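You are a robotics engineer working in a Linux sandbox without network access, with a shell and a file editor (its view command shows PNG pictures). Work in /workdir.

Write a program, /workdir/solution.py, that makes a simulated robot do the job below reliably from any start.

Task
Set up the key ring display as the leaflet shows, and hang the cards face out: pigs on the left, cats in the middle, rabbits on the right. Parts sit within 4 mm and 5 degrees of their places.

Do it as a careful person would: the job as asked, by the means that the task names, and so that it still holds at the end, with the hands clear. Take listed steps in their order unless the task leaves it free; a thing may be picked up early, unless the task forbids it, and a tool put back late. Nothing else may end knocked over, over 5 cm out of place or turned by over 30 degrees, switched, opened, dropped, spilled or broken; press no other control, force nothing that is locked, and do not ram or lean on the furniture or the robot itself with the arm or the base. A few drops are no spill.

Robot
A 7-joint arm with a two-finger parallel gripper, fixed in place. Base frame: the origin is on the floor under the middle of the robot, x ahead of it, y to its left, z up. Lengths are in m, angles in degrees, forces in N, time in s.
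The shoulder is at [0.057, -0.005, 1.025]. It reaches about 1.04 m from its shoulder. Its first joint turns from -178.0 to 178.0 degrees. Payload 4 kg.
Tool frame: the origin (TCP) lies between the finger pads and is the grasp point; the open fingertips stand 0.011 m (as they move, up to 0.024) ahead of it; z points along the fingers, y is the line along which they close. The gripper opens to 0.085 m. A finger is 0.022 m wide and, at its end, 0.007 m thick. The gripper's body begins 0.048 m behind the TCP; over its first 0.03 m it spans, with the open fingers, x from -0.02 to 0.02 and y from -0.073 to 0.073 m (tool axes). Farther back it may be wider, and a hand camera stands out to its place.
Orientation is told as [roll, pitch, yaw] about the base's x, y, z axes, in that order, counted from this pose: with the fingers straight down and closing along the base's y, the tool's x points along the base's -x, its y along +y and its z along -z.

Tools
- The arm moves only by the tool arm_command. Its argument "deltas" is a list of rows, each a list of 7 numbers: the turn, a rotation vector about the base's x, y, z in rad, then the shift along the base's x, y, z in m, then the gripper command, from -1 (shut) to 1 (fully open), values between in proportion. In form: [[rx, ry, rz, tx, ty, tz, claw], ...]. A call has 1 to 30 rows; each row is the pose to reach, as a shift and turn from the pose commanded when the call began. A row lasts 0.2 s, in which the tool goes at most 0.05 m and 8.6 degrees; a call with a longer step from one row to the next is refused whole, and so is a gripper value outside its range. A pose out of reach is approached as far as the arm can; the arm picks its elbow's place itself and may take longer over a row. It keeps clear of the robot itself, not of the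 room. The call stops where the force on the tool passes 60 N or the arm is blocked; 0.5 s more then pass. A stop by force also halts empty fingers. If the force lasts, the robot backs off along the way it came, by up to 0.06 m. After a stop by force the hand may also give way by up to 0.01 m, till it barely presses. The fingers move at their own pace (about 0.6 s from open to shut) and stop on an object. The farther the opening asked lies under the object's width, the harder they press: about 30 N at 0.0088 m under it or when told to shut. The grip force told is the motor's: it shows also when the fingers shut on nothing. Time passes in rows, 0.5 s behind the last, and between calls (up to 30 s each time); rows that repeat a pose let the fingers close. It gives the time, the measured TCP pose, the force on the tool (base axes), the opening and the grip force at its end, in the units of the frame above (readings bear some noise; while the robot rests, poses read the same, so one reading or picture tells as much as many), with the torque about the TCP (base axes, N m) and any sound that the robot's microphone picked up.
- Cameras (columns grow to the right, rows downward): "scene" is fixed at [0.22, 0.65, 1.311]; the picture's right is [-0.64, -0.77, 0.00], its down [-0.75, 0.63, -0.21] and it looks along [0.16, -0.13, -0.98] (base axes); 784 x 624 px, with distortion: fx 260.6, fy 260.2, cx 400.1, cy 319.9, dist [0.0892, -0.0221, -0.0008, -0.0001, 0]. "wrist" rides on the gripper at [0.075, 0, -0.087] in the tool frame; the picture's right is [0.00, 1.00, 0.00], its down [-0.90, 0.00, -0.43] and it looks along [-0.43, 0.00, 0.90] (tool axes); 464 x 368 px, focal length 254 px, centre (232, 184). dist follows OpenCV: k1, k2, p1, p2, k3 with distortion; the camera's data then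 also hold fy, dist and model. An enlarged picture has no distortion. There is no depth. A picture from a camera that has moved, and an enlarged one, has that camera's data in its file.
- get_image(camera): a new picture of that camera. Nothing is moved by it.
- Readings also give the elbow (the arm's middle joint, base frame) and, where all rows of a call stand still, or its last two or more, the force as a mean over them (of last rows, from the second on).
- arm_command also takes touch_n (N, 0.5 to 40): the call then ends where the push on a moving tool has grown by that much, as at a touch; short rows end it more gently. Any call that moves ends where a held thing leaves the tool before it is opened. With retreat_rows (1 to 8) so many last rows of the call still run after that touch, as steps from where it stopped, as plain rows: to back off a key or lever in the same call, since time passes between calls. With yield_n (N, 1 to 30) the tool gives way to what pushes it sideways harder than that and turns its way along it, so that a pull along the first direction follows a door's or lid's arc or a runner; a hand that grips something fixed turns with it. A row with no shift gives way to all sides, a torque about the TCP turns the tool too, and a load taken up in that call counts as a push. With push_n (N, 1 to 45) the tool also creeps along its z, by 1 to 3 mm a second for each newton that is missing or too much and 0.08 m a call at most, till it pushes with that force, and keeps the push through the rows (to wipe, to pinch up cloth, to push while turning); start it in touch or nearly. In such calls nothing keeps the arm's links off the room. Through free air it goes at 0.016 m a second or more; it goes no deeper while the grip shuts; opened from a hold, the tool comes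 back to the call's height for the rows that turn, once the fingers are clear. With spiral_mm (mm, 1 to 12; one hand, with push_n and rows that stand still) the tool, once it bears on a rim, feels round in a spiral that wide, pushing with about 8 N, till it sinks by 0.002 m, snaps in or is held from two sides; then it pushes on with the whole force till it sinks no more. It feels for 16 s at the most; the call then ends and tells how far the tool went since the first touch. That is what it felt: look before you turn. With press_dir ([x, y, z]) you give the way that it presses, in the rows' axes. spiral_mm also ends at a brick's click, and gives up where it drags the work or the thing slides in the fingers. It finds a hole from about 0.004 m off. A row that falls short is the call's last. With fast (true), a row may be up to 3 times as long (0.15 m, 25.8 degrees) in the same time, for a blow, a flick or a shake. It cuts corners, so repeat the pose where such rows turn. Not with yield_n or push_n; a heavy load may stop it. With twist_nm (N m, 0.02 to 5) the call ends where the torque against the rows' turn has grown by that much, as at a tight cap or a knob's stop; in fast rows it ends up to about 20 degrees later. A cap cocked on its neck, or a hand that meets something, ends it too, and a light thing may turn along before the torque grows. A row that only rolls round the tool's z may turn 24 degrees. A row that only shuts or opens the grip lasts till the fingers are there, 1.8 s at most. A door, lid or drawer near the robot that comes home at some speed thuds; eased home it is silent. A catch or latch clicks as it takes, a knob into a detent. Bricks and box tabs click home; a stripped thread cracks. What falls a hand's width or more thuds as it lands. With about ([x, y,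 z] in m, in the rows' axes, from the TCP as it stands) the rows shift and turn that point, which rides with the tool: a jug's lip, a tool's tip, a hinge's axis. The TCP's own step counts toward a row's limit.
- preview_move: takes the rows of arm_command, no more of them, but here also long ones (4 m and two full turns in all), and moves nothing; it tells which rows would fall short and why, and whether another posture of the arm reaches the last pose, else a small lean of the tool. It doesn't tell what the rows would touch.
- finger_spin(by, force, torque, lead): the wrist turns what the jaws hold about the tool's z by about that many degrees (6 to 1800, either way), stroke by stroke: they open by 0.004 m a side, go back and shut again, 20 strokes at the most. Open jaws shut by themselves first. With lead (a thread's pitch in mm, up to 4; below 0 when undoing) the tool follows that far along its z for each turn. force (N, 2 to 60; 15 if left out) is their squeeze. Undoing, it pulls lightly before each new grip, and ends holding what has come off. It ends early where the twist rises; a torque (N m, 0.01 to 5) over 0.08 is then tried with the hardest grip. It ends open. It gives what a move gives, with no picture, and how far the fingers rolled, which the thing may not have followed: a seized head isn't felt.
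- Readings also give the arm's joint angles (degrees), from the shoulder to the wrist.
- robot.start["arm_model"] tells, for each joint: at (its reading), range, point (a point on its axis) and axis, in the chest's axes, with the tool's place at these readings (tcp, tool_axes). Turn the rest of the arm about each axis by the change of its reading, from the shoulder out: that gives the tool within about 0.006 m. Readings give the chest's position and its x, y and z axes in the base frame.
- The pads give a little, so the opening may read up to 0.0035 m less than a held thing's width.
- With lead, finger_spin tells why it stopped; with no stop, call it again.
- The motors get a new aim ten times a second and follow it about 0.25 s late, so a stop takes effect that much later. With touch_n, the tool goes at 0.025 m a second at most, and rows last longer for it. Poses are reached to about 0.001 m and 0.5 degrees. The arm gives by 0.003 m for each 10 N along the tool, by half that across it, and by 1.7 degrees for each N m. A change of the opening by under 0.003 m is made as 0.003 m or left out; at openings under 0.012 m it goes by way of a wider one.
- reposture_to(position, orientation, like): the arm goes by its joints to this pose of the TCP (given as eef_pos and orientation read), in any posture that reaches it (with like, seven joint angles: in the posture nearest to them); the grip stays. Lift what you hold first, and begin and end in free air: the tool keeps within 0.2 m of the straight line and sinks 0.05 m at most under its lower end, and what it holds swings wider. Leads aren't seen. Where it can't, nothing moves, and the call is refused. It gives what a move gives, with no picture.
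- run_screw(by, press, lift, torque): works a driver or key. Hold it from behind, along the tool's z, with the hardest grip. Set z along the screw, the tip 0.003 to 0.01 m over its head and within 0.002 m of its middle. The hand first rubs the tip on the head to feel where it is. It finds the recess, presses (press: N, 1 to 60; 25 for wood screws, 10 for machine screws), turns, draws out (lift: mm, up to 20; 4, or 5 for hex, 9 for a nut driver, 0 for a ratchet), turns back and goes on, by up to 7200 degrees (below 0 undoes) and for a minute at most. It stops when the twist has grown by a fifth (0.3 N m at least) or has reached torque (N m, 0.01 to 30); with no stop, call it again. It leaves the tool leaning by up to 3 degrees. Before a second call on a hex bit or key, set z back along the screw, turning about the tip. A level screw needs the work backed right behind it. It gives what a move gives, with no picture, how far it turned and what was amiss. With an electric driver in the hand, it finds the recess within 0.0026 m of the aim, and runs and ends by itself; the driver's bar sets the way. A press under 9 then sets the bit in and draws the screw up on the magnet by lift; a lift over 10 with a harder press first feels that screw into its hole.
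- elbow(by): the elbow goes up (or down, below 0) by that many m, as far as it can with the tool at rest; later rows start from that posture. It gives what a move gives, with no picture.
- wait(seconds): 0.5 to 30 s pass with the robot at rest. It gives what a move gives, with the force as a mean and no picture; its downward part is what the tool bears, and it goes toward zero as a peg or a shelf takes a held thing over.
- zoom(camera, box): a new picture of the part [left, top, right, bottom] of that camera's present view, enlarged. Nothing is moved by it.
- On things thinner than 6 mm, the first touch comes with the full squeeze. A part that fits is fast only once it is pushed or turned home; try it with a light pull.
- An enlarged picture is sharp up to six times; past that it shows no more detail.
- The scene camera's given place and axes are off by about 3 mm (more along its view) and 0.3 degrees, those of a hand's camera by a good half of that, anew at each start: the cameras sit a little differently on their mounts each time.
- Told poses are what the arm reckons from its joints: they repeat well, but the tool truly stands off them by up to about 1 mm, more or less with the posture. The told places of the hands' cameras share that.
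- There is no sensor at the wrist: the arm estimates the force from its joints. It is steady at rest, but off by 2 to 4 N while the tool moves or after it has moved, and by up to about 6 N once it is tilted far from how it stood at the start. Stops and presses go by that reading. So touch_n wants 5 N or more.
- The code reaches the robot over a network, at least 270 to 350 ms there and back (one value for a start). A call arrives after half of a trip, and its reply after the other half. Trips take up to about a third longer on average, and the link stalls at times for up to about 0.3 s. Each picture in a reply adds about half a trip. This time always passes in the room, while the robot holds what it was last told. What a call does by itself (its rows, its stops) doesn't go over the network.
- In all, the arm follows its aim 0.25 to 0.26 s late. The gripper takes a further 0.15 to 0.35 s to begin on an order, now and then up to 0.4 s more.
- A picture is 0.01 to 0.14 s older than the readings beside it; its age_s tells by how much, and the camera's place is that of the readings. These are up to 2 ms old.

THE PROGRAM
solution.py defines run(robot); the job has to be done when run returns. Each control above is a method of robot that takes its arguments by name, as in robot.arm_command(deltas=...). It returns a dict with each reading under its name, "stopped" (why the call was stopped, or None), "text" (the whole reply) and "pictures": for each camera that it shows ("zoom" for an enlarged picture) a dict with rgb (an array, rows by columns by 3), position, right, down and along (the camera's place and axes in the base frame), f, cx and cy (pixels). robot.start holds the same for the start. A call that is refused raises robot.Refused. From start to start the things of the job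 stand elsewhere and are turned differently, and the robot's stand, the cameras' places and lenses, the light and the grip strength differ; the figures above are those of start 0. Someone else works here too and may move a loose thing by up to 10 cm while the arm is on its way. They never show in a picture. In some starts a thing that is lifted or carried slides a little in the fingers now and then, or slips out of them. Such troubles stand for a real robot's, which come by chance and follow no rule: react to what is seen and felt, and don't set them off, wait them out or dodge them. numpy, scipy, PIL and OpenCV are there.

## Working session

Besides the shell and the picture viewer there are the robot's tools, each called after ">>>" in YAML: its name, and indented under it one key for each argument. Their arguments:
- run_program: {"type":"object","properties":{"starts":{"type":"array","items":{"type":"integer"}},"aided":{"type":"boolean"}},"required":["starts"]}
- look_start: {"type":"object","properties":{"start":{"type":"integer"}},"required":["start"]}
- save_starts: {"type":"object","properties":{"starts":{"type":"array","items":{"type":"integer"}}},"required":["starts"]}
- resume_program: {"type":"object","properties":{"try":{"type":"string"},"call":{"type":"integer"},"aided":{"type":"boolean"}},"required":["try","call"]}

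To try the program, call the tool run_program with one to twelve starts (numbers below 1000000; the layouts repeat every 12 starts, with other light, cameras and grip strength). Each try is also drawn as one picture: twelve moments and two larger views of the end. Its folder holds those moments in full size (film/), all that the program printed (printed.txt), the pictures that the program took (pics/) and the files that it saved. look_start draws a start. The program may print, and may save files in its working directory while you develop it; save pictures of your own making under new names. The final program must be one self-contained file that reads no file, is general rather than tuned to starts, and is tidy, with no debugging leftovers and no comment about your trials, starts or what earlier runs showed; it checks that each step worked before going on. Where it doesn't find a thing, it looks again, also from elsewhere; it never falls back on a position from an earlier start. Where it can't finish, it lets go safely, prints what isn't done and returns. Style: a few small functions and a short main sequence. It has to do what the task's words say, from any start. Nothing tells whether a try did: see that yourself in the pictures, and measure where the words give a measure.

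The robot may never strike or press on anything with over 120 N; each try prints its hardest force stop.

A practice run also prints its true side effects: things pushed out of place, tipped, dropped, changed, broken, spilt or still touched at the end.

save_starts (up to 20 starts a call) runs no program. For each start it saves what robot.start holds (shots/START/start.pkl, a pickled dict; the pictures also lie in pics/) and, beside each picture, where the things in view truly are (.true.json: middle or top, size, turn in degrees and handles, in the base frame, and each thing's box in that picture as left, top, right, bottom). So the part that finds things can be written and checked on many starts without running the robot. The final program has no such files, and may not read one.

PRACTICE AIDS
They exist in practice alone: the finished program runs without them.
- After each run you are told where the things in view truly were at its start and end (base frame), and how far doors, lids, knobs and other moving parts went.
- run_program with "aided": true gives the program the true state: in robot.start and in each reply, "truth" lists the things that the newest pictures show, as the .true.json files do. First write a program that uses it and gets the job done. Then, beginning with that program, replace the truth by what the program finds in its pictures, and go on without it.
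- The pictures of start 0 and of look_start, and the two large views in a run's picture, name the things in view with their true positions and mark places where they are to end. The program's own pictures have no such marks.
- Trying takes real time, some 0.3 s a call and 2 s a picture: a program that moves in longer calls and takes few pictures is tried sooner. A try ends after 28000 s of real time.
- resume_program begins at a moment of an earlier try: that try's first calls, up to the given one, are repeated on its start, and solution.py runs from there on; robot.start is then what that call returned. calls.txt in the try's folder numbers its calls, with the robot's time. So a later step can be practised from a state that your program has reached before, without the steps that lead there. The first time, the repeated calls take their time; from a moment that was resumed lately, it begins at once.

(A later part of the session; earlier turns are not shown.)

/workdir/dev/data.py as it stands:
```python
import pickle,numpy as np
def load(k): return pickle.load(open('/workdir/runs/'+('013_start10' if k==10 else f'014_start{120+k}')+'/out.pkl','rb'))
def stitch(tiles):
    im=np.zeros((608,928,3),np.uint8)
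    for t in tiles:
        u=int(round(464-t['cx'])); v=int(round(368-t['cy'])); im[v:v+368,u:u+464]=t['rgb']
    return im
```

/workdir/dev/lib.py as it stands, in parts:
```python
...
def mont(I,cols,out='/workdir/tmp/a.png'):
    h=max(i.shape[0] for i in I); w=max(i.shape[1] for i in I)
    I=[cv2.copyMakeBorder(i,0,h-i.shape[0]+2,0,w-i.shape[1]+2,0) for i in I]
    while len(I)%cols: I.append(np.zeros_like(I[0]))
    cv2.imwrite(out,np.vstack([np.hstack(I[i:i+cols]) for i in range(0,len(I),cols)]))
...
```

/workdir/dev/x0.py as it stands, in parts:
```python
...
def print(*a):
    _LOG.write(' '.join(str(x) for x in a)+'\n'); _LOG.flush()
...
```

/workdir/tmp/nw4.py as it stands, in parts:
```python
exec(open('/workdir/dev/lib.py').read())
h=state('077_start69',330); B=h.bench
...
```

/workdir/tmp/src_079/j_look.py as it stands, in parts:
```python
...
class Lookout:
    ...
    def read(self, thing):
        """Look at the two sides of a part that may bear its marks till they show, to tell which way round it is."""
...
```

>>> run_program:
  starts: [300,301,302,303,304,305,306,307]

```text
start 300: the program ran to its end; ended at 2097 s after 1112 calls; force stops 0; side effects: none; picture: runs/079_start300/film.png
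truly, at the start (base frame, m): display plinth middle [0.401, 0.472, 0.764], turned -133.0 degrees; grooved post middle [0.021, 0.632, 0.764], turned -1.0 degrees; grooved post middle [0.066, 0.679, 0.764], turned -1.0 degrees; peg panel middle [0.193, 0.821, 0.797], turned -43.0 degrees; dark wooden peg middle [0.428, 0.336, 0.78], turned -43.0 degrees; pig key ring card middle [0.608, 0.504, 0.754], turned -9.0 degrees; dark wooden peg middle [0.468, 0.299, 0.78], turned -43.0 degrees; cat key ring card middle [0.704, 0.333, 0.761], turned -110.0 degrees; dark wooden peg middle [0.508, 0.261, 0.78], turned -43.0 degrees; rabbit key ring card middle [0.545, 0.451, 0.792], turned -43.0 degrees; peg panel middle [0.155, 0.781, 0.797], turned -43.0 degrees; dark wooden peg middle [0.391, 0.297, 0.78], turned -43.0 degrees; pig key ring card middle [0.619, 0.279, 0.774], turned -31.0 degrees; dark wooden peg middle [0.431, 0.259, 0.78], turned -43.0 degrees; cat key ring card middle [0.497, 0.4, 0.792], turned -43.0 degrees; dark wooden peg middle [0.471, 0.222, 0.78], turned -43.0 degrees
truly, at the end (base frame, m): display plinth middle [0.313, 0.514, 0.764], turned -45.0 degrees; grooved post middle [0.244, 0.6, 0.866], turned -45.0 degrees; grooved post middle [0.4, 0.445, 0.866], turned 135.0 degrees; peg panel middle [0.323, 0.522, 0.905], turned -44.0 degrees; dark wooden peg middle [0.352, 0.463, 0.934], turned 127.0 degrees; pig key ring card middle [0.257, 0.544, 0.821], turned -45.0 degrees; dark wooden peg middle [0.351, 0.463, 0.849], turned -51.0 degrees; cat key ring card middle [0.302, 0.5, 0.905], turned -45.0 degrees; dark wooden peg middle [0.308, 0.507, 0.934], turned -43.0 degrees; rabbit key ring card middle [0.345, 0.457, 0.821], turned -46.0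 degrees; peg panel middle [0.323, 0.522, 0.821], turned -45.0 degrees; dark wooden peg middle [0.263, 0.55, 0.934], turned -135.0 degrees; pig key ring card middle [0.256, 0.542, 0.905], turned -45.0 degrees; dark wooden peg middle [0.263, 0.55, 0.849], turned -51.0 degrees; cat key ring card middle [0.301, 0.5, 0.821], turned -46.0 degrees; dark wooden peg middle [0.307, 0.506, 0.849], turned -135.0 degrees
The display is set up.

start 301: the program ran to its end; ended at 1998 s after 1074 calls; force stops 0; side effects: none; picture: runs/079_start301/film.png
truly, at the start (base frame, m): display plinth middle [0.483, 0.574, 0.764], turned -134.0 degrees; grooved post middle [0.074, 0.601, 0.764], turned 37.0 degrees; grooved post middle [0.121, 0.646, 0.764], turned 37.0 degrees; peg panel middle [0.257, 0.779, 0.797], turned -47.0 degrees; dark wooden peg middle [0.461, 0.281, 0.78], turned -47.0 degrees; pig key ring card middle [0.622, 0.402, 0.764], turned -47.0 degrees; dark wooden peg middle [0.499, 0.241, 0.78], turned -47.0 degrees; cat key ring card middle [0.695, 0.272, 0.792], turned -47.0 degrees; dark wooden peg middle [0.537, 0.201, 0.78], turned -47.0 degrees; rabbit key ring card middle [0.585, 0.388, 0.792], turned -47.0 degrees; peg panel middle [0.217, 0.742, 0.797], turned -47.0 degrees; dark wooden peg middle [0.422, 0.244, 0.78], turned -47.0 degrees; pig key ring card middle [0.624, 0.192, 0.756], turned 48.0 degrees; dark wooden peg middle [0.46, 0.204, 0.78], turned -47.0 degrees; cat key ring card middle [0.554, 0.408, 0.779], turned 52.0 degrees; dark wooden peg middle [0.498, 0.164, 0.78], turned -47.0 degrees
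truly, at the end (base frame, m): display plinth middle [0.363, 0.476, 0.764], turned -47.0 degrees; grooved post middle [0.447, 0.403, 0.866], turned 133.0 degrees; grooved post middle [0.298, 0.565, 0.866], turned -47.0 degrees; peg panel middle [0.372, 0.484, 0.905], turned -47.0 degrees; dark wooden peg middle [0.357, 0.47, 0.934], turned -57.0 degrees; pig key ring card middle [0.31, 0.51, 0.821], turned -47.0 degrees; dark wooden peg middle [0.399, 0.424, 0.934], turned -55.0 degrees; cat key ring card middle [0.349, 0.462, 0.821], turned -48.0 degrees; dark wooden peg middle [0.399, 0.424, 0.85], turned -54.0 degrees; rabbit key ring card middle [0.393, 0.418, 0.822], turned -49.0 degrees; peg panel middle [0.372, 0.484, 0.821], turned -47.0 degrees; dark wooden peg middle [0.314, 0.514, 0.85], turned -138.0 degrees; pig key ring card middle [0.307, 0.508, 0.905], turned -48.0 degrees; dark wooden peg middle [0.356, 0.469, 0.85], turned -54.0 degrees; cat key ring card middle [0.349, 0.462, 0.905], turned -45.0 degrees; dark wooden peg middle [0.315, 0.515, 0.934], turned -56.0 degrees
The display is set up.

start 302: the program ran to its end; ended at 2752 s after 1392 calls; force stops 0; side effects: none; picture: runs/079_start302/film.png
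truly, at the start (base frame, m): display plinth middle [0.329, 0.518, 0.764], turned -45.0 degrees; grooved post middle [-0.006, 0.593, 0.764], turned 37.0 degrees; grooved post middle [0.04, 0.639, 0.764], turned 37.0 degrees; peg panel middle [0.171, 0.777, 0.797], turned -45.0 degrees; dark wooden peg middle [0.392, 0.286, 0.78], turned -45.0 degrees; pig key ring card middle [0.569, 0.34, 0.792], turned -45.0 degrees; dark wooden peg middle [0.431, 0.247, 0.78], turned -45.0 degrees; cat key ring card middle [0.702, 0.295, 0.756], turned -131.0 degrees; dark wooden peg middle [0.47, 0.208, 0.78], turned -45.0 degrees; rabbit key ring card middle [0.512, 0.397, 0.792], turned -45.0 degrees; peg panel middle [0.132, 0.738, 0.797], turned -45.0 degrees; dark wooden peg middle [0.354, 0.248, 0.78], turned -45.0 degrees; pig key ring card middle [0.594, 0.196, 0.786], turned 118.0 degrees; dark wooden peg middle [0.393, 0.209, 0.78], turned -45.0 degrees; cat key ring card middle [0.463, 0.347, 0.792], turned -45.0 degrees; dark wooden peg middle [0.432, 0.17, 0.78], turned -45.0 degrees
truly, at the end (base frame, m): display plinth middle [0.329, 0.518, 0.764], turned -45.0 degrees; grooved post middle [0.259, 0.604, 0.866], turned -45.0 degrees; grooved post middle [0.416, 0.449, 0.866], turned 135.0 degrees; peg panel middle [0.338, 0.526, 0.905], turned -45.0 degrees; dark wooden peg middle [0.367, 0.467, 0.934], turned -41.0 degrees; pig key ring card middle [0.274, 0.552, 0.821], turned -44.0 degrees; dark wooden peg middle [0.366, 0.468, 0.85], turned -53.0 degrees; cat key ring card middle [0.316, 0.504, 0.905], turned -44.0 degrees; dark wooden peg middle [0.322, 0.511, 0.934], turned -36.0 degrees; rabbit key ring card middle [0.362, 0.464, 0.821], turned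 -45.0 degrees; peg panel middle [0.337, 0.527, 0.821], turned -45.0 degrees; pig key ring card middle [0.272, 0.548, 0.905], turned -46.0 degrees; dark wooden peg middle [0.322, 0.512, 0.85], turned -135.0 degrees; cat key ring card middle [0.318, 0.508, 0.821], turned -45.0 degrees; dark wooden peg middle [0.279, 0.554, 0.934], turned -40.0 degrees; rabbit key ring card middle [0.36, 0.46, 0.905], turned -44.0 degrees
Trouble with 8 of 20 parts in place: a thing slipped out of the fingers
Trouble with 11 of 20 parts in place: a thing slipped out of the fingers
Trouble with 17 of 20 parts in place: a thing slipped out of the fingers
Trouble with 17 of 20 parts in place: a thing slipped out of the fingers
The display is set up.

start 303: the program ran to its end; ended at 2225 s after 1211 calls; force stops 0; side effects: none; picture: runs/079_start303/film.png
truly, at the start (base frame, m): display plinth middle [0.225, 0.602, 0.764], turned -129.0 degrees; grooved post middle [-0.015, 0.682, 0.764], turned -155.0 degrees; grooved post middle [0.032, 0.726, 0.764], turned -155.0 degrees; peg panel middle [0.167, 0.86, 0.797], turned -47.0 degrees; dark wooden peg middle [0.373, 0.363, 0.78], turned -47.0 degrees; pig key ring card middle [0.551, 0.412, 0.792], turned -47.0 degrees; dark wooden peg middle [0.41, 0.323, 0.78], turned -47.0 degrees; cat key ring card middle [0.616, 0.309, 0.76], turned -149.0 degrees; dark wooden peg middle [0.448, 0.283, 0.78], turned -47.0 degrees; rabbit key ring card middle [0.496, 0.47, 0.792], turned -47.0 degrees; peg panel middle [0.127, 0.822, 0.797], turned -47.0 degrees; dark wooden peg middle [0.333, 0.326, 0.78], turned -47.0 degrees; pig key ring card middle [0.559, 0.203, 0.754], turned -57.0 degrees; dark wooden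 peg middle [0.371, 0.286, 0.78], turned -47.0 degrees; cat key ring card middle [0.451, 0.401, 0.761], turned 144.0 degrees; dark wooden peg middle [0.409, 0.246, 0.78], turned -47.0 degrees
truly, at the end (base frame, m): display plinth middle [0.281, 0.562, 0.764], turned -47.0 degrees; grooved post middle [0.216, 0.651, 0.866], turned -47.0 degrees; grooved post middle [0.366, 0.489, 0.866], turned 133.0 degrees; peg panel middle [0.291, 0.571, 0.905], turned -47.0 degrees; dark wooden peg middle [0.275, 0.556, 0.934], turned 42.0 degrees; pig key ring card middle [0.229, 0.598, 0.82], turned -47.0 degrees; dark wooden peg middle [0.316, 0.509, 0.933], turned -44.0 degrees; cat key ring card middle [0.268, 0.549, 0.905], turned -49.0 degrees; dark wooden peg middle [0.233, 0.601, 0.934], turned 126.0 degrees; rabbit key ring card middle [0.314, 0.507, 0.821], turned -47.0 degrees; peg panel middle [0.291, 0.57, 0.821], turned -47.0 degrees; dark wooden peg middle [0.233, 0.601, 0.85], turned -55.0 degrees; pig key ring card middle [0.226, 0.594, 0.905], turned -48.0 degrees; dark wooden peg middle [0.318, 0.51, 0.85], turned -138.0 degrees; cat key ring card middle [0.272, 0.553, 0.821], turned -48.0 degrees; dark wooden peg middle [0.276, 0.556, 0.85], turned -138.0 degrees
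The display is set up.

start 304: the program ran to its end; ended at 2552 s after 1338 calls; force stops 0; side effects: none; picture: runs/079_start304/film.png
truly, at the start (base frame, m): display plinth middle [0.263, 0.42, 0.764], turned -156.0 degrees; grooved post middle [0.004, 0.569, 0.764], turned -117.0 degrees; grooved post middle [0.05, 0.615, 0.764], turned -117.0 degrees; peg panel middle [0.18, 0.753, 0.797], turned -44.0 degrees; dark wooden peg middle [0.403, 0.264, 0.78], turned -44.0 degrees; pig key ring card middle [0.58, 0.319, 0.792], turned -44.0 degrees; dark wooden peg middle [0.443, 0.225, 0.78], turned -44.0 degrees; cat key ring card middle [0.681, 0.322, 0.755], turned -45.0 degrees; dark wooden peg middle [0.481, 0.186, 0.78], turned -45.0 degrees; rabbit key ring card middle [0.564, 0.376, 0.761], turned -35.0 degrees; peg panel middle [0.142, 0.714, 0.797], turned -44.0 degrees; dark wooden peg middle [0.366, 0.225, 0.78], turned -44.0 degrees; pig key ring card middle [0.664, 0.205, 0.756], turned 136.0 degrees; dark wooden peg middle [0.405, 0.186, 0.78], turned -44.0 degrees; cat key ring card middle [0.474, 0.325, 0.792], turned -44.0 degrees; dark wooden peg middle [0.444, 0.148, 0.78], turned -44.0 degrees
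truly, at the end (base frame, m): display plinth middle [0.337, 0.491, 0.764], turned -45.0 degrees; grooved post middle [0.424, 0.421, 0.866], turned 134.0 degrees; grooved post middle [0.269, 0.578, 0.866], turned -45.0 degrees; peg panel middle [0.346, 0.5, 0.905], turned -46.0 degrees; dark wooden peg middle [0.288, 0.529, 0.85], turned -47.0 degrees; pig key ring card middle [0.281, 0.523, 0.821], turned -48.0 degrees; dark wooden peg middle [0.332, 0.485, 0.85], turned -135.0 degrees; cat key ring card middle [0.324, 0.479, 0.905], turned -44.0 degrees; dark wooden peg middle [0.374, 0.441, 0.934], turned 124.0 degrees; rabbit key ring card middle [0.367, 0.435, 0.905], turned -45.0 degrees; peg panel middle [0.346, 0.5, 0.821], turned -45.0 degrees; dark wooden peg middle [0.374, 0.44, 0.849], turned -52.0 degrees; pig key ring card middle [0.281, 0.522, 0.905], turned -45.0 degrees; dark wooden peg middle [0.33, 0.485, 0.934], turned 125.0 degrees; cat key ring card middle [0.326, 0.479, 0.821], turned -47.0 degrees; dark wooden peg middle [0.287, 0.529, 0.934], turned -41.0 degrees
Trouble with 3 of 20 parts in place: a thing slipped out of the fingers
The display is set up.

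start 305: the program ran to its end; ended at 1681 s after 910 calls; force stops 0; side effects: none; picture: runs/079_start305/film.png
truly, at the start (base frame, m): display plinth middle [0.286, 0.607, 0.764], turned -52.0 degrees; grooved post middle [-0.094, 0.618, 0.764], turned 43.0 degrees; grooved post middle [-0.048, 0.665, 0.764], turned 43.0 degrees; peg panel middle [0.081, 0.804, 0.797], turned -44.0 degrees; dark wooden peg middle [0.308, 0.316, 0.78], turned -44.0 degrees; pig key ring card middle [0.528, 0.421, 0.756], turned 28.0 degrees; dark wooden peg middle [0.348, 0.278, 0.78], turned -44.0 degrees; cat key ring card middle [0.549, 0.351, 0.761], turned -44.0 degrees; dark wooden peg middle [0.387, 0.24, 0.78], turned -44.0 degrees; rabbit key ring card middle [0.427, 0.428, 0.792], turned -44.0 degrees; peg panel middle [0.043, 0.765, 0.797], turned -44.0 degrees; dark wooden peg middle [0.27, 0.277, 0.78], turned -44.0 degrees; pig key ring card middle [0.596, 0.229, 0.744], turned 73.0 degrees; dark wooden peg middle [0.31, 0.239, 0.78], turned -44.0 degrees; cat key ring card middle [0.378, 0.378, 0.792], turned -44.0 degrees; dark wooden peg middle [0.35, 0.201, 0.78], turned -44.0 degrees
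truly, at the end (base frame, m): display plinth middle [0.265, 0.565, 0.764], turned -45.0 degrees; grooved post middle [0.195, 0.651, 0.866], turned -45.0 degrees; grooved post middle [0.352, 0.497, 0.866], turned 135.0 degrees; peg panel middle [0.274, 0.574, 0.905], turned -44.0 degrees; dark wooden peg middle [0.259, 0.559, 0.85], turned -134.0 degrees; pig key ring card middle [0.208, 0.595, 0.905], turned -44.0 degrees; dark wooden peg middle [0.304, 0.515, 0.934], turned -39.0 degrees; cat key ring card middle [0.252, 0.552, 0.906], turned -46.0 degrees; dark wooden peg middle [0.303, 0.514, 0.849], turned -135.0 degrees; rabbit key ring card middle [0.297, 0.508, 0.821], turned -44.0 degrees; peg panel middle [0.274, 0.574, 0.821], turned -45.0 degrees; dark wooden peg middle [0.259, 0.559, 0.934], turned -46.0 degrees; pig key ring card middle [0.209, 0.596, 0.821], turned -46.0 degrees; dark wooden peg middle [0.214, 0.601, 0.849], turned -134.0 degrees; cat key ring card middle [0.254, 0.553, 0.821], turned -45.0 degrees; dark wooden peg middle [0.214, 0.602, 0.934], turned -48.0 degrees
The display is set up.

start 306: the program ran to its end; ended at 3054 s after 1509 calls; force stops 0; side effects: none; picture: runs/079_start306/film.png
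truly, at the start (base frame, m): display plinth middle [0.303, 0.579, 0.764], turned -142.0 degrees; grooved post middle [-0.006, 0.63, 0.764], turned 41.0 degrees; grooved post middle [0.042, 0.674, 0.764], turned 41.0 degrees; peg panel middle [0.181, 0.803, 0.797], turned -48.0 degrees; dark wooden peg middle [0.373, 0.301, 0.78], turned -48.0 degrees; pig key ring card middle [0.61, 0.384, 0.756], turned 54.0 degrees; dark wooden peg middle [0.41, 0.26, 0.78], turned -48.0 degrees; cat key ring card middle [0.647, 0.373, 0.748], turned -137.0 degrees; dark wooden peg middle [0.447, 0.219, 0.78], turned -48.0 degrees; rabbit key ring card middle [0.521, 0.473, 0.756], turned 53.0 degrees; peg panel middle [0.14, 0.767, 0.797], turned -48.0 degrees; dark wooden peg middle [0.333, 0.265, 0.78], turned -48.0 degrees; pig key ring card middle [0.555, 0.238, 0.792], turned -48.0 degrees; dark wooden peg middle [0.37, 0.224, 0.78], turned -48.0 degrees; cat key ring card middle [0.448, 0.357, 0.792], turned -48.0 degrees; dark wooden peg middle [0.406, 0.183, 0.78], turned -48.0 degrees
truly, at the end (base frame, m): display plinth middle [0.274, 0.558, 0.764], turned -55.0 degrees; grooved post middle [0.221, 0.657, 0.866], turned -55.0 degrees; grooved post middle [0.347, 0.475, 0.866], turned 125.0 degrees; peg panel middle [0.283, 0.567, 0.905], turned -55.0 degrees; dark wooden peg middle [0.231, 0.603, 0.849], turned -63.0 degrees; pig key ring card middle [0.227, 0.603, 0.905], turned -55.0 degrees; dark wooden peg middle [0.301, 0.504, 0.934], turned -57.0 degrees; cat key ring card middle [0.261, 0.551, 0.905], turned -56.0 degrees; dark wooden peg middle [0.266, 0.555, 0.934], turned -63.0 degrees; rabbit key ring card middle [0.298, 0.499, 0.821], turned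 -56.0 degrees; peg panel middle [0.285, 0.565, 0.821], turned -55.0 degrees; dark wooden peg middle [0.231, 0.606, 0.934], turned -145.0 degrees; pig key ring card middle [0.225, 0.599, 0.82], turned -56.0 degrees; dark wooden peg middle [0.267, 0.553, 0.85], turned -145.0 degrees; cat key ring card middle [0.264, 0.55, 0.821], turned -55.0 degrees; dark wooden peg middle [0.302, 0.502, 0.85], turned -59.0 degrees
Trouble with 18 of 20 parts in place: the peg is not where it was thought to be
The display is set up.

start 307: the program ran to its end; ended at 2431 s after 1297 calls; force stops 0; side effects: none; picture: runs/079_start307/film.png
truly, at the start (base frame, m): display plinth middle [0.218, 0.622, 0.764], turned 50.0 degrees; grooved post middle [-0.046, 0.648, 0.764], turned 49.0 degrees; grooved post middle [0.0, 0.694, 0.764], turned 49.0 degrees; peg panel middle [0.132, 0.832, 0.797], turned -45.0 degrees; dark wooden peg middle [0.35, 0.34, 0.78], turned -45.0 degrees; pig key ring card middle [0.565, 0.523, 0.744], turned 129.0 degrees; dark wooden peg middle [0.389, 0.301, 0.78], turned -45.0 degrees; cat key ring card middle [0.66, 0.358, 0.756], turned 21.0 degrees; dark wooden peg middle [0.428, 0.262, 0.78], turned -45.0 degrees; rabbit key ring card middle [0.471, 0.45, 0.792], turned -45.0 degrees; peg panel middle [0.093, 0.793, 0.797], turned -45.0 degrees; dark wooden peg middle [0.312, 0.302, 0.78], turned -45.0 degrees; pig key ring card middle [0.478, 0.261, 0.76], turned -66.0 degrees; dark wooden peg middle [0.351, 0.263, 0.78], turned -45.0 degrees; cat key ring card middle [0.338, 0.417, 0.756], turned 93.0 degrees; dark wooden peg middle [0.39, 0.224, 0.78], turned -45.0 degrees
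truly, at the end (base frame, m): display plinth middle [0.276, 0.558, 0.764], turned -44.0 degrees; grooved post middle [0.206, 0.643, 0.866], turned -44.0 degrees; grooved post middle [0.365, 0.49, 0.866], turned 136.0 degrees; peg panel middle [0.285, 0.567, 0.905], turned -44.0 degrees; dark wooden peg middle [0.226, 0.595, 0.85], turned -47.0 degrees; pig key ring card middle [0.222, 0.591, 0.821], turned -44.0 degrees; dark wooden peg middle [0.314, 0.508, 0.849], turned -134.0 degrees; cat key ring card middle [0.263, 0.543, 0.905], turned -42.0 degrees; dark wooden peg middle [0.315, 0.508, 0.934], turned -34.0 degrees; rabbit key ring card middle [0.31, 0.504, 0.82], turned -44.0 degrees; peg panel middle [0.285, 0.567, 0.821], turned -44.0 degrees; dark wooden peg middle [0.27, 0.552, 0.85], turned 146.0 degrees; pig key ring card middle [0.222, 0.592, 0.905], turned -44.0 degrees; dark wooden peg middle [0.225, 0.595, 0.934], turned -54.0 degrees; cat key ring card middle [0.265, 0.546, 0.821], turned -44.0 degrees; dark wooden peg middle [0.27, 0.551, 0.933], turned -135.0 degrees
Trouble with 19 of 20 parts in place: the blue card is not where it was thought to be
The display is set up.
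```

```bash
cd /workdir && ls runs/079_start306 runs/079_start306/film && ls runs/079_start306/pics | tail -4 && head -5 runs/079_start306/calls.txt
```

```text
runs/079_start306:
calls.txt
film
film.png
pics
printed.txt
solution.py

runs/079_start306/film:
00_0s.png
01_63s.png
02_155s.png
03_250s.png
04_487s.png
05_746s.png
06_1030s.png
07_1269s.png
08_1741s.png
09_2147s.png
10_2780s.png
11_3054s.png
995_zoom.json
995_zoom.png
996_zoom.json
996_zoom.png
1 0.2 s get_image
2 3.5 s arm_command
3 9.3 s reposture_to
4 9.7 s zoom
5 10.2 s zoom
```

View /workdir/runs/079_start306/film.png

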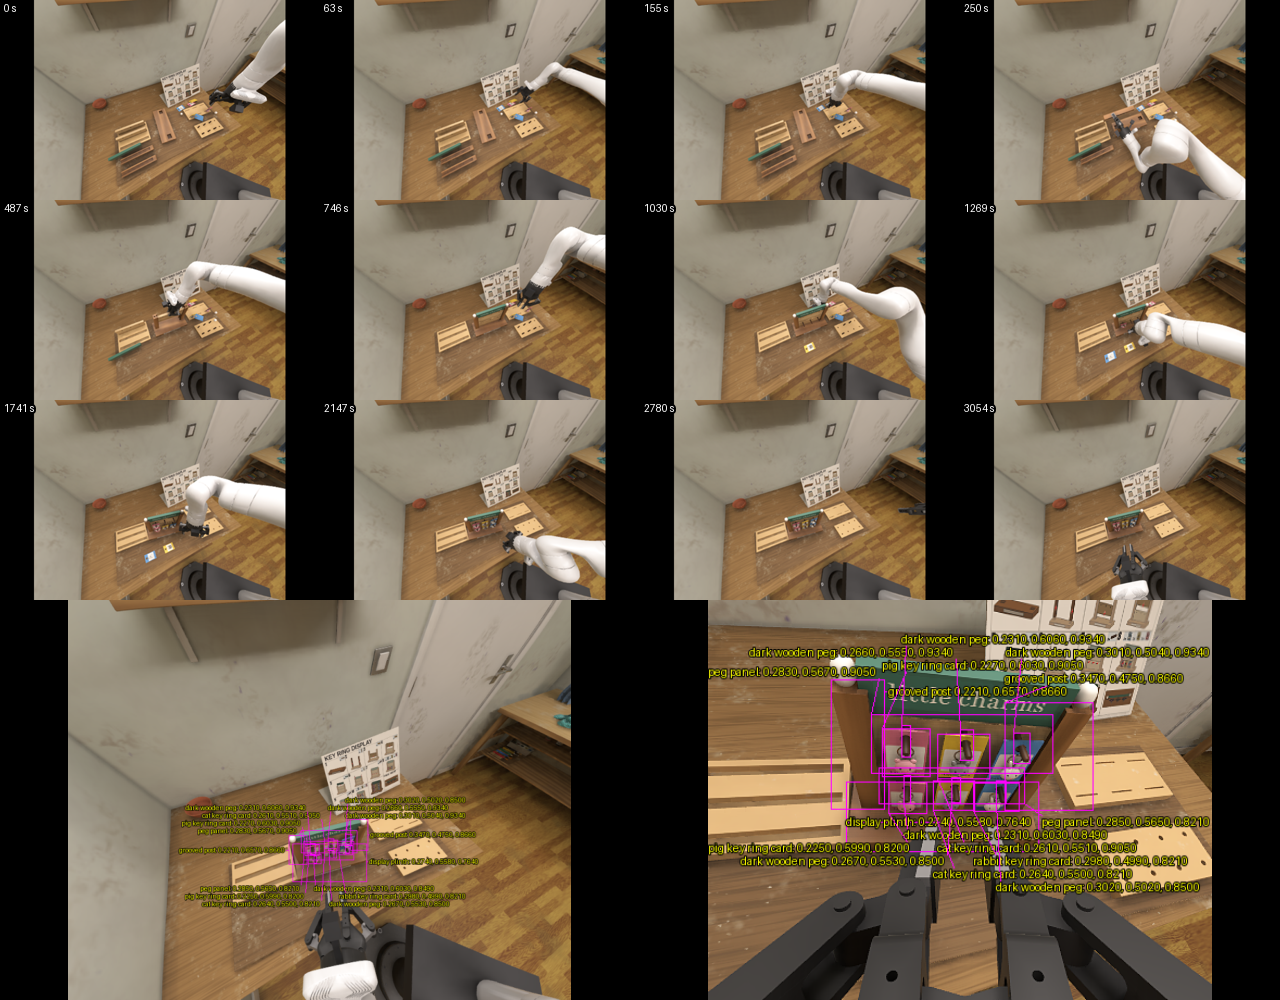

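```bash
cd /workdir && export OMP_NUM_THREADS=1 OPENBLAS_NUM_THREADS=1 && cat > tmp/endpics.py <<'E'
exec(open('/workdir/dev/lib.py').read())
import os
I=[]
for run in sys.argv[1:]:
    f=sorted(glob.glob(f'/workdir/runs/{run}/pics/*_zoom.png'),key=lambda f:int(os.path.basename(f).split('_')[0]))
    im=cv2.imread(f[-7]); cv2.putText(im,run,(5,20),0,0.6,(0,255,255),2); I.append(im)
mont(I,4 if len(I)>6 else 3)
E
python tmp/endpics.py 079_start30{0,1,2,3,4,5,6,7}
cat > tmp/chk.py <<'E'
import sys,re,numpy as np
NOM={'post':[(-110,12.5,102),(110,12.5,102)],'panel':[(0,12.5,57),(0,12.5,141)],
 'peg':[(x,-8,z) for x in (-62,0,62) for z in (86,170)],'pig':[(-62,-17,z) for z in (57,141)],'cat':[(0,-17,z) for z in (57,141)],'rabbit':[(62,-17,z) for z in (57,141)]}
for line in sys.stdin:
    if not line.strip(): continue
    name,rest=line.split(':',1)
    rows=[(k,np.array([float(a),float(b),float(c)])*1000,float(t)) for k,a,b,c,t in re.findall(r'(\w+) ([-\d.]+) ([-\d.]+) ([-\d.]+) ([-\d.]+)',rest)]
    _,p,yaw=rows[0]; c,s=np.cos(np.radians(yaw)),np.sin(np.radians(yaw)); R=np.array([[c,-s,0],[s,c,0],[0,0,1]])
    out={}
    for k,q,t in rows[1:]:
        l=(q-p)@R; d=min((l-np.array(n) for n in NOM[k]),key=np.linalg.norm)
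        out.setdefault('card' if k in('pig','cat','rabbit') else k,[]).append((d,abs((t-yaw+90)%180-90) if k!='peg' else 0))
    print(name,' | '.join('%s dx%.1f dy%.1f..%.1f dz%.0f turn%.0f'%(k,max(abs(d[0]) for d,_ in v),min(d[1] for d,_ in v),max(d[1] for d,_ in v),max(abs(d[2]) for d,_ in v),max(a for _,a in v)) for k,v in out.items()))
E
python tmp/chk.py <<'E'
300: plinth .313 .514 .764 -45 post .244 .6 .866 -45 post .4 .445 .866 135 panel .323 .522 .905 -44 peg .352 .463 .934 0 pig .257 .544 .821 -45 peg .351 .463 .849 0 cat .302 .5 .905 -45 peg .308 .507 .934 0 rabbit .345 .457 .821 -46 panel .323 .522 .821 -45 peg .263 .55 .934 0 pig .256 .542 .905 -45 peg .263 .55 .849 0 cat .301 .5 .821 -46 peg .307 .506 .849 0
301: plinth .363 .476 .764 -47 post .447 .403 .866 133 post .298 .565 .866 -47 panel .372 .484 .905 -47 peg .357 .47 .934 0 pig .31 .51 .821 -47 peg .399 .424 .934 0 cat .349 .462 .821 -48 peg .399 .424 .85 0 rabbit .393 .418 .822 -49 panel .372 .484 .821 -47 peg .314 .514 .85 0 pig .307 .508 .905 -48 peg .356 .469 .85 0 cat .349 .462 .905 -45 peg .315 .515 .934 0
302: plinth .329 .518 .764 -45 post .259 .604 .866 -45 post .416 .449 .866 135 panel .338 .526 .905 -45 peg .367 .467 .934 0 pig .274 .552 .821 -44 peg .366 .468 .85 0 cat .316 .504 .905 -44 peg .322 .511 .934 0 rabbit .362 .464 .821 -45 panel .337 .527 .821 -45 pig .272 .548 .905 -46 peg .322 .512 .85 0 cat .318 .508 .821 -45 peg .279 .554 .934 0 rabbit .36 .46 .905 -44
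303: plinth .281 .562 .764 -47 post .216 .651 .866 -47 post .366 .489 .866 133 panel .291 .571 .905 -47 peg .275 .556 .934 0 pig .229 .598 .82 -47 peg .316 .509 .933 0 cat .268 .549 .905 -49 peg .233 .601 .934 0 rabbit .314 .507 .821 -47 panel .291 .57 .821 -47 peg .233 .601 .85 0 pig .226 .594 .905 -48 peg .318 .51 .85 0 cat .272 .553 .821 -48 peg .276 .556 .85 0
304: plinth .337 .491 .764 -45 post .424 .421 .866 134 post .269 .578 .866 -45 panel .346 .5 .905 -46 peg .288 .529 .85 0 pig .281 .523 .821 -48 peg .332 .485 .85 0 cat .324 .479 .905 -44 peg .374 .441 .934 0 rabbit .367 .435 .905 -45 panel .346 .5 .821 -45 peg .374 .44 .849 0 pig .281 .522 .905 -45 peg .33 .485 .934 0 cat .326 .479 .821 -47 peg .287 .529 .934 0
305: plinth .265 .565 .764 -45 post .195 .651 .866 -45 post .352 .497 .866 135 panel .274 .574 .905 -44 peg .259 .559 .85 0 pig .208 .595 .905 -44 peg .304 .515 .934 0 cat .252 .552 .906 -46 peg .303 .514 .849 0 rabbit .297 .508 .821 -44 panel .274 .574 .821 -45 peg .259 .559 .934 0 pig .209 .596 .821 -46 peg .214 .601 .849 0 cat .254 .553 .821 -45 peg .214 .602 .934 0
306: plinth .274 .558 .764 -55 post .221 .657 .866 -55 post .347 .475 .866 125 panel .283 .567 .905 -55 peg .231 .603 .849 0 pig .227 .603 .905 -55 peg .301 .504 .934 0 cat .261 .551 .905 -56 peg .266 .555 .934 0 rabbit .298 .499 .821 -56 panel .285 .565 .821 -55 peg .231 .606 .934 0 pig .225 .599 .82 -56 peg .267 .553 .85 0 cat .264 .55 .821 -55 peg .302 .502 .85 0
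307: plinth .276 .558 .764 -44 post .206 .643 .866 -44 post .365 .49 .866 136 panel .285 .567 .905 -44 peg .226 .595 .85 0 pig .222 .591 .821 -44 peg .314 .508 .849 0 cat .263 .543 .905 -42 peg .315 .508 .934 0 rabbit .31 .504 .82 -44 panel .285 .567 .821 -44 peg .27 .552 .85 0 pig .222 .592 .905 -44 peg .225 .595 .934 0 cat .265 .546 .821 -44 peg .27 .551 .933 0
E
```

```text
300 post dx0.4 dy-0.5..0.2 dz0 turn0 | panel dx1.4 dy0.2..0.2 dz0 turn1 | peg dx1.6 dy-1.9..-0.5 dz1 turn0 | card dx2.1 dy-3.5..-0.7 dz0 turn1
301 post dx0.7 dy-0.9..0.7 dz0 turn0 | panel dx0.3 dy-0.5..-0.5 dz0 turn0 | peg dx0.8 dy-1.9..-0.5 dz0 turn0 | card dx1.0 dy-2.8..1.4 dz1 turn2
302 post dx0.3 dy-1.2..0.2 dz0 turn0 | panel dx0.7 dy-0.5..-0.5 dz0 turn0 | peg dx1.2 dy-1.9..-1.2 dz0 turn0 | card dx0.9 dy-2.1..2.2 dz0 turn1
303 post dx1.4 dy-0.1..0.7 dz0 turn0 | panel dx1.0 dy0.3..1.0 dz0 turn0 | peg dx1.3 dy-2.5..0.3 dz1 turn0 | card dx1.1 dy-1.4..4.3 dz1 turn2
304 post dx1.0 dy-0.5..0.9 dz0 turn1 | panel dx0.0 dy0.2..0.2 dz0 turn1 | peg dx0.7 dy-1.9..0.2 dz1 turn0 | card dx1.2 dy-1.4..0.7 dz0 turn3
305 post dx0.4 dy-1.2..0.9 dz0 turn0 | panel dx0.0 dy0.2..0.2 dz0 turn1 | peg dx0.9 dy-2.6..0.2 dz1 turn0 | card dx0.9 dy-2.1..0.7 dz1 turn1
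306 post dx1.5 dy-0.3..0.9 dz0 turn0 | panel dx2.2 dy0.0..0.5 dz0 turn0 | peg dx2.3 dy-1.4..0.3 dz1 turn0 | card dx1.8 dy0.4..4.3 dz1 turn1
307 post dx1.3 dy0.0..0.4 dz0 turn0 | panel dx0.2 dy0.2..0.2 dz0 turn0 | peg dx0.8 dy-1.6..-0.1 dz1 turn0 | card dx1.1 dy-2.8..3.9 dz1 turn2
```

View /workdir/tmp/a.png

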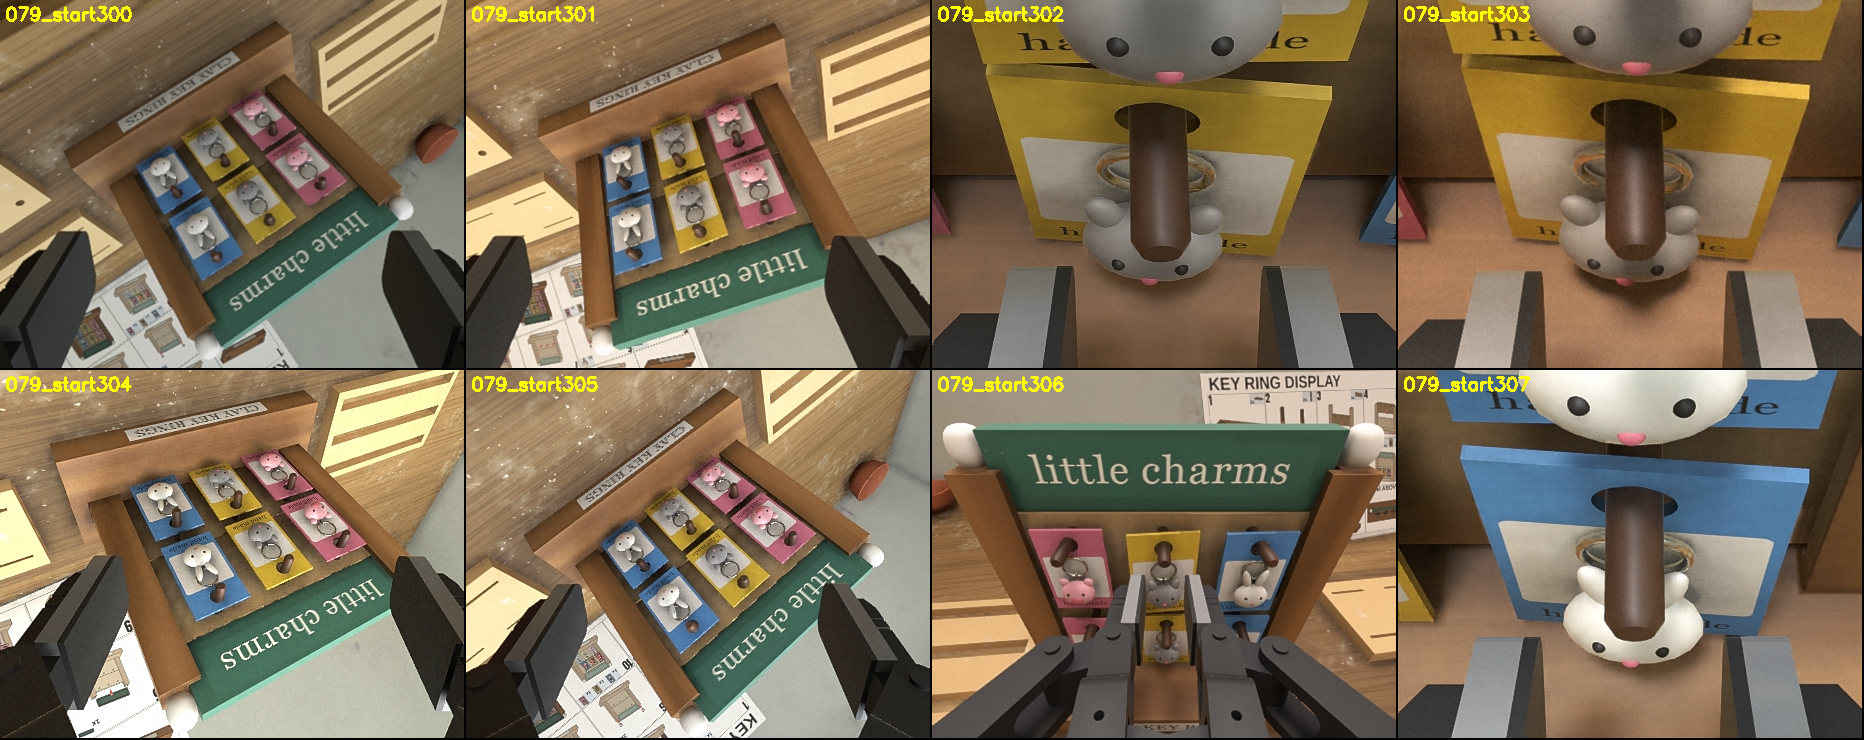

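```bash
cd /workdir && export OMP_NUM_THREADS=1 OPENBLAS_NUM_THREADS=1 && python - <<'E'
import cv2,numpy as np
I=[cv2.imread(f'/workdir/runs/079_start{s}/film.png')[600:,700:1220] for s in (301,302,303,304,307)]
exec(open('/workdir/dev/lib.py').read())
mont(I,3)
E
cat > tmp/chk2.py <<'E'
import sys,re,numpy as np
for line in sys.stdin:
    if not line.strip(): continue
    name,rest=line.split(':',1)
    rows=[(k,np.array([float(a),float(b),float(c)])*1000,float(t)) for k,a,b,c,t in re.findall(r'(\w+) ([-\d.]+) ([-\d.]+) ([-\d.]+) ([-\d.]+)',rest)]
    _,p,yaw=rows[0]; c,s=np.cos(np.radians(yaw)),np.sin(np.radians(yaw)); R=np.array([[c,-s,0],[s,c,0],[0,0,1]])
    print(name,'  '.join('%s%s y%.1f t%.0f'%(k,'U' if q[2]>880 else 'L',((q-p)@R)[1],t-yaw) for k,q,t in sorted(rows[1:],key=lambda r:(r[1][2]>880,((r[1]-p)@R)[0])) if k in('pig','cat','rabbit')))
E
python tmp/chk2.py <<'E'
300: plinth .313 .514 .764 -45 pig .257 .544 .821 -45 cat .302 .5 .905 -45 rabbit .345 .457 .821 -46 pig .256 .542 .905 -45 cat .301 .5 .821 -46
301: plinth .363 .476 .764 -47 pig .31 .51 .821 -47 cat .349 .462 .821 -48 rabbit .393 .418 .822 -49 pig .307 .508 .905 -48 cat .349 .462 .905 -45
302: plinth .329 .518 .764 -45 pig .274 .552 .821 -44 cat .316 .504 .905 -44 rabbit .362 .464 .821 -45 pig .272 .548 .905 -46 cat .318 .508 .821 -45 rabbit .36 .46 .905 -44
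303: plinth .281 .562 .764 -47 pig .229 .598 .82 -47 cat .268 .549 .905 -49 rabbit .314 .507 .821 -47 pig .226 .594 .905 -48 cat .272 .553 .821 -48
304: plinth .337 .491 .764 -45 pig .281 .523 .821 -48 cat .324 .479 .905 -44 rabbit .367 .435 .905 -45 pig .281 .522 .905 -45 cat .326 .479 .821 -47
305: plinth .265 .565 .764 -45 pig .208 .595 .905 -44 cat .252 .552 .906 -46 rabbit .297 .508 .821 -44 pig .209 .596 .821 -46 cat .254 .553 .821 -45
306: plinth .274 .558 .764 -55 pig .227 .603 .905 -55 cat .261 .551 .905 -56 rabbit .298 .499 .821 -56 pig .225 .599 .82 -56 cat .264 .55 .821 -55
307: plinth .276 .558 .764 -44 pig .222 .591 .821 -44 cat .263 .543 .905 -42 rabbit .31 .504 .82 -44 pig .222 .592 .905 -44 cat .265 .546 .821 -44
E
grep -h -A3 "TWISTS\| pat " runs/07[5-7]*/log.txt | grep "TWISTS\| pat " | cut -c1-260 | head -40
```

```text
300 pigL y-18.4 t0  catL y-18.4 t-1  rabbitL y-17.7 t-1  pigU y-20.5 t0  catU y-17.7 t0
301 pigL y-15.6 t0  catL y-19.8 t-1  rabbitL y-17.6 t-2  pigU y-19.1 t-1  catU y-19.8 t2
302 pigL y-14.8 t1  catL y-14.8 t0  rabbitL y-14.8 t0  pigU y-19.1 t-1  catU y-19.1 t1  rabbitU y-19.1 t1
303 pigL y-13.5 t0  catL y-12.7 t-1  rabbitL y-13.4 t0  pigU y-18.4 t-1  catU y-18.4 t-2
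304 pigL y-17.0 t-3  catL y-16.3 t-2  pigU y-17.7 t0  catU y-17.7 t1  rabbitU y-18.4 t0
305 pigL y-17.7 t-1  catL y-16.3 t0  rabbitL y-17.7 t1  pigU y-19.1 t1  catU y-18.4 t-1
306 pigL y-16.6 t-1  catL y-12.8 t0  rabbitL y-14.2 t-1  pigU y-12.7 t0  catU y-14.7 t-1
307 pigL y-13.8 t0  catL y-16.3 t0  rabbitL y-15.2 t0  pigU y-13.1 t0  catU y-19.8 t2
1147 2143s TWISTS {11: 6.8, 12: 4.3, 13: 3.1, 17: 3.9, 18: 2.6, 19: 1.9} [('pig key ', 0.905, 4.0), ('cat key ', 0.821, -4.0), ('rabbit k', 0.905, -2.0), ('pig key ', 0.821, 7.0), ('cat key ', 0.905, -3.0)]
1147 2143s pat step11 pink card
1152 2150s TWISTS {11: 7.0} [('pig key ', 0.905, 4.0), ('cat key ', 0.821, -4.0), ('rabbit k', 0.905, -2.0), ('pig key ', 0.821, 7.0), ('cat key ', 0.905, -3.0)]
1153 2152s pat step12 yellow card
1159 2158s TWISTS {12: 4.1} [('pig key ', 0.905, 4.0), ('cat key ', 0.821, -4.0), ('rabbit k', 0.905, -2.0), ('pig key ', 0.821, -1.0), ('cat key ', 0.905, -3.0)]
1160 2161s pat step13 blue card
1166 2166s TWISTS {13: 2.4} [('pig key ', 0.905, 4.0), ('cat key ', 0.821, 0.0), ('rabbit k', 0.905, -2.0), ('pig key ', 0.821, -1.0), ('cat key ', 0.905, -3.0)]
1167 2170s pat step17 pink card
1173 2176s TWISTS {17: 3.8} [('pig key ', 0.905, 4.0), ('cat key ', 0.821, 0.0), ('rabbit k', 0.905, -2.0), ('pig key ', 0.821, -1.0), ('cat key ', 0.905, -3.0)]
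1181 2194s TWISTS {11: 0.1, 12: 0.2, 13: 0.2, 17: 0.1} [('pig key ', 0.904, 0.0), ('cat key ', 0.821, 0.0), ('rabbit k', 0.905, -1.0), ('pig key ', 0.821, -1.0), ('cat key ', 0.905, -3.0)]
1209 2090s TWISTS {11: 4.6, 12: 0.7, 13: 0.7, 17: 4.2, 18: 0.5, 19: 0.0} [('pig key ', 0.821, -4.0), ('cat key ', 0.905, 0.0), ('rabbit k', 0.905, 1.0), ('pig key ', 0.905, -4.0), ('cat key ', 0.82, 1.0)]
1209 2090s pat step11 pink card
1217 2101s TWISTS {11: 4.7} [('pig key ', 0.821, -4.0), ('cat key ', 0.905, 0.0), ('rabbit k', 0.905, 1.0), ('pig key ', 0.905, -4.0), ('cat key ', 0.82, 1.0)]
1218 2105s pat step17 pink card
1225 2111s TWISTS {17: 4.1} [('pig key ', 0.821, 1.0), ('cat key ', 0.905, 0.0), ('rabbit k', 0.905, 1.0), ('pig key ', 0.905, -4.0), ('cat key ', 0.82, 1.0)]
1232 2122s TWISTS {11: 0.1, 17: 0.2} [('pig key ', 0.821, 1.0), ('cat key ', 0.905, 0.0), ('rabbit k', 0.905, 1.0), ('pig key ', 0.905, 1.0), ('cat key ', 0.82, 1.0)]
1357 2419s TWISTS {11: 3.6, 12: 6.6, 13: 0.5, 17: 1.4, 18: 1.7, 19: 0.4} [('pig key ', 0.821, -4.0), ('cat key ', 0.905, 2.0), ('rabbit k', 0.821, -1.0), ('pig key ', 0.905, -2.0), ('cat key ', 0.821, -7.0)]
1357 2419s pat step11 pink card
1362 2428s TWISTS {11: 3.9} [('pig key ', 0.821, -4.0), ('cat key ', 0.905, 2.0), ('rabbit k', 0.821, -1.0), ('pig key ', 0.905, -2.0), ('cat key ', 0.821, -7.0)]
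1363 2431s pat step12 yellow card
1369 2436s TWISTS {12: 6.5} [('pig key ', 0.821, 0.0), ('cat key ', 0.905, 2.0), ('rabbit k', 0.82, -1.0), ('pig key ', 0.905, -2.0), ('cat key ', 0.821, -7.0)]
1380 2520s TWISTS {11: 0.2, 12: 0.1} [('pig key ', 0.821, 0.0), ('cat key ', 0.905, 2.0), ('rabbit k', 0.82, -1.0), ('pig key ', 0.905, -2.0), ('cat key ', 0.821, 0.0)]
1329 2168s TWISTS {11: 5.9, 12: 0.5, 13: 0.1, 17: 4.5, 18: 0.1, 19: 1.9} [('pig key ', 0.821, -6.0), ('cat key ', 0.905, 0.0), ('rabbit k', 0.82, 0.0), ('pig key ', 0.905, -5.0), ('cat key ', 0.821, 0.0)]
1329 2168s pat step11 pink card
1337 2178s TWISTS {11: 6.2} [('pig key ', 0.821, -6.0), ('cat key ', 0.905, 0.0), ('rabbit k', 0.82, 0.0), ('pig key ', 0.905, -5.0), ('cat key ', 0.821, 0.0)]
1338 2182s pat step17 pink card
1344 2188s TWISTS {17: 4.5} [('pig key ', 0.821, 0.0), ('cat key ', 0.905, 0.0), ('rabbit k', 0.82, 0.0), ('pig key ', 0.905, -5.0), ('cat key ', 0.821, 0.0)]
1350 2202s TWISTS {11: 0.1, 17: 0.1} [('pig key ', 0.821, 0.0), ('cat key ', 0.905, 0.0), ('rabbit k', 0.82, 0.0), ('pig key ', 0.905, 0.0), ('cat key ', 0.821, 0.0)]
1458 2527s TWISTS {11: 0.1, 12: 0.1, 13: 1.7, 17: 0.4, 18: 0.4, 19: 2.0} [('pig key ', 0.821, 0.0), ('cat key ', 0.905, 0.0), ('rabbit k', 0.821, -1.0), ('pig key ', 0.905, 1.0), ('cat key ', 0.821, 1.0)]
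```

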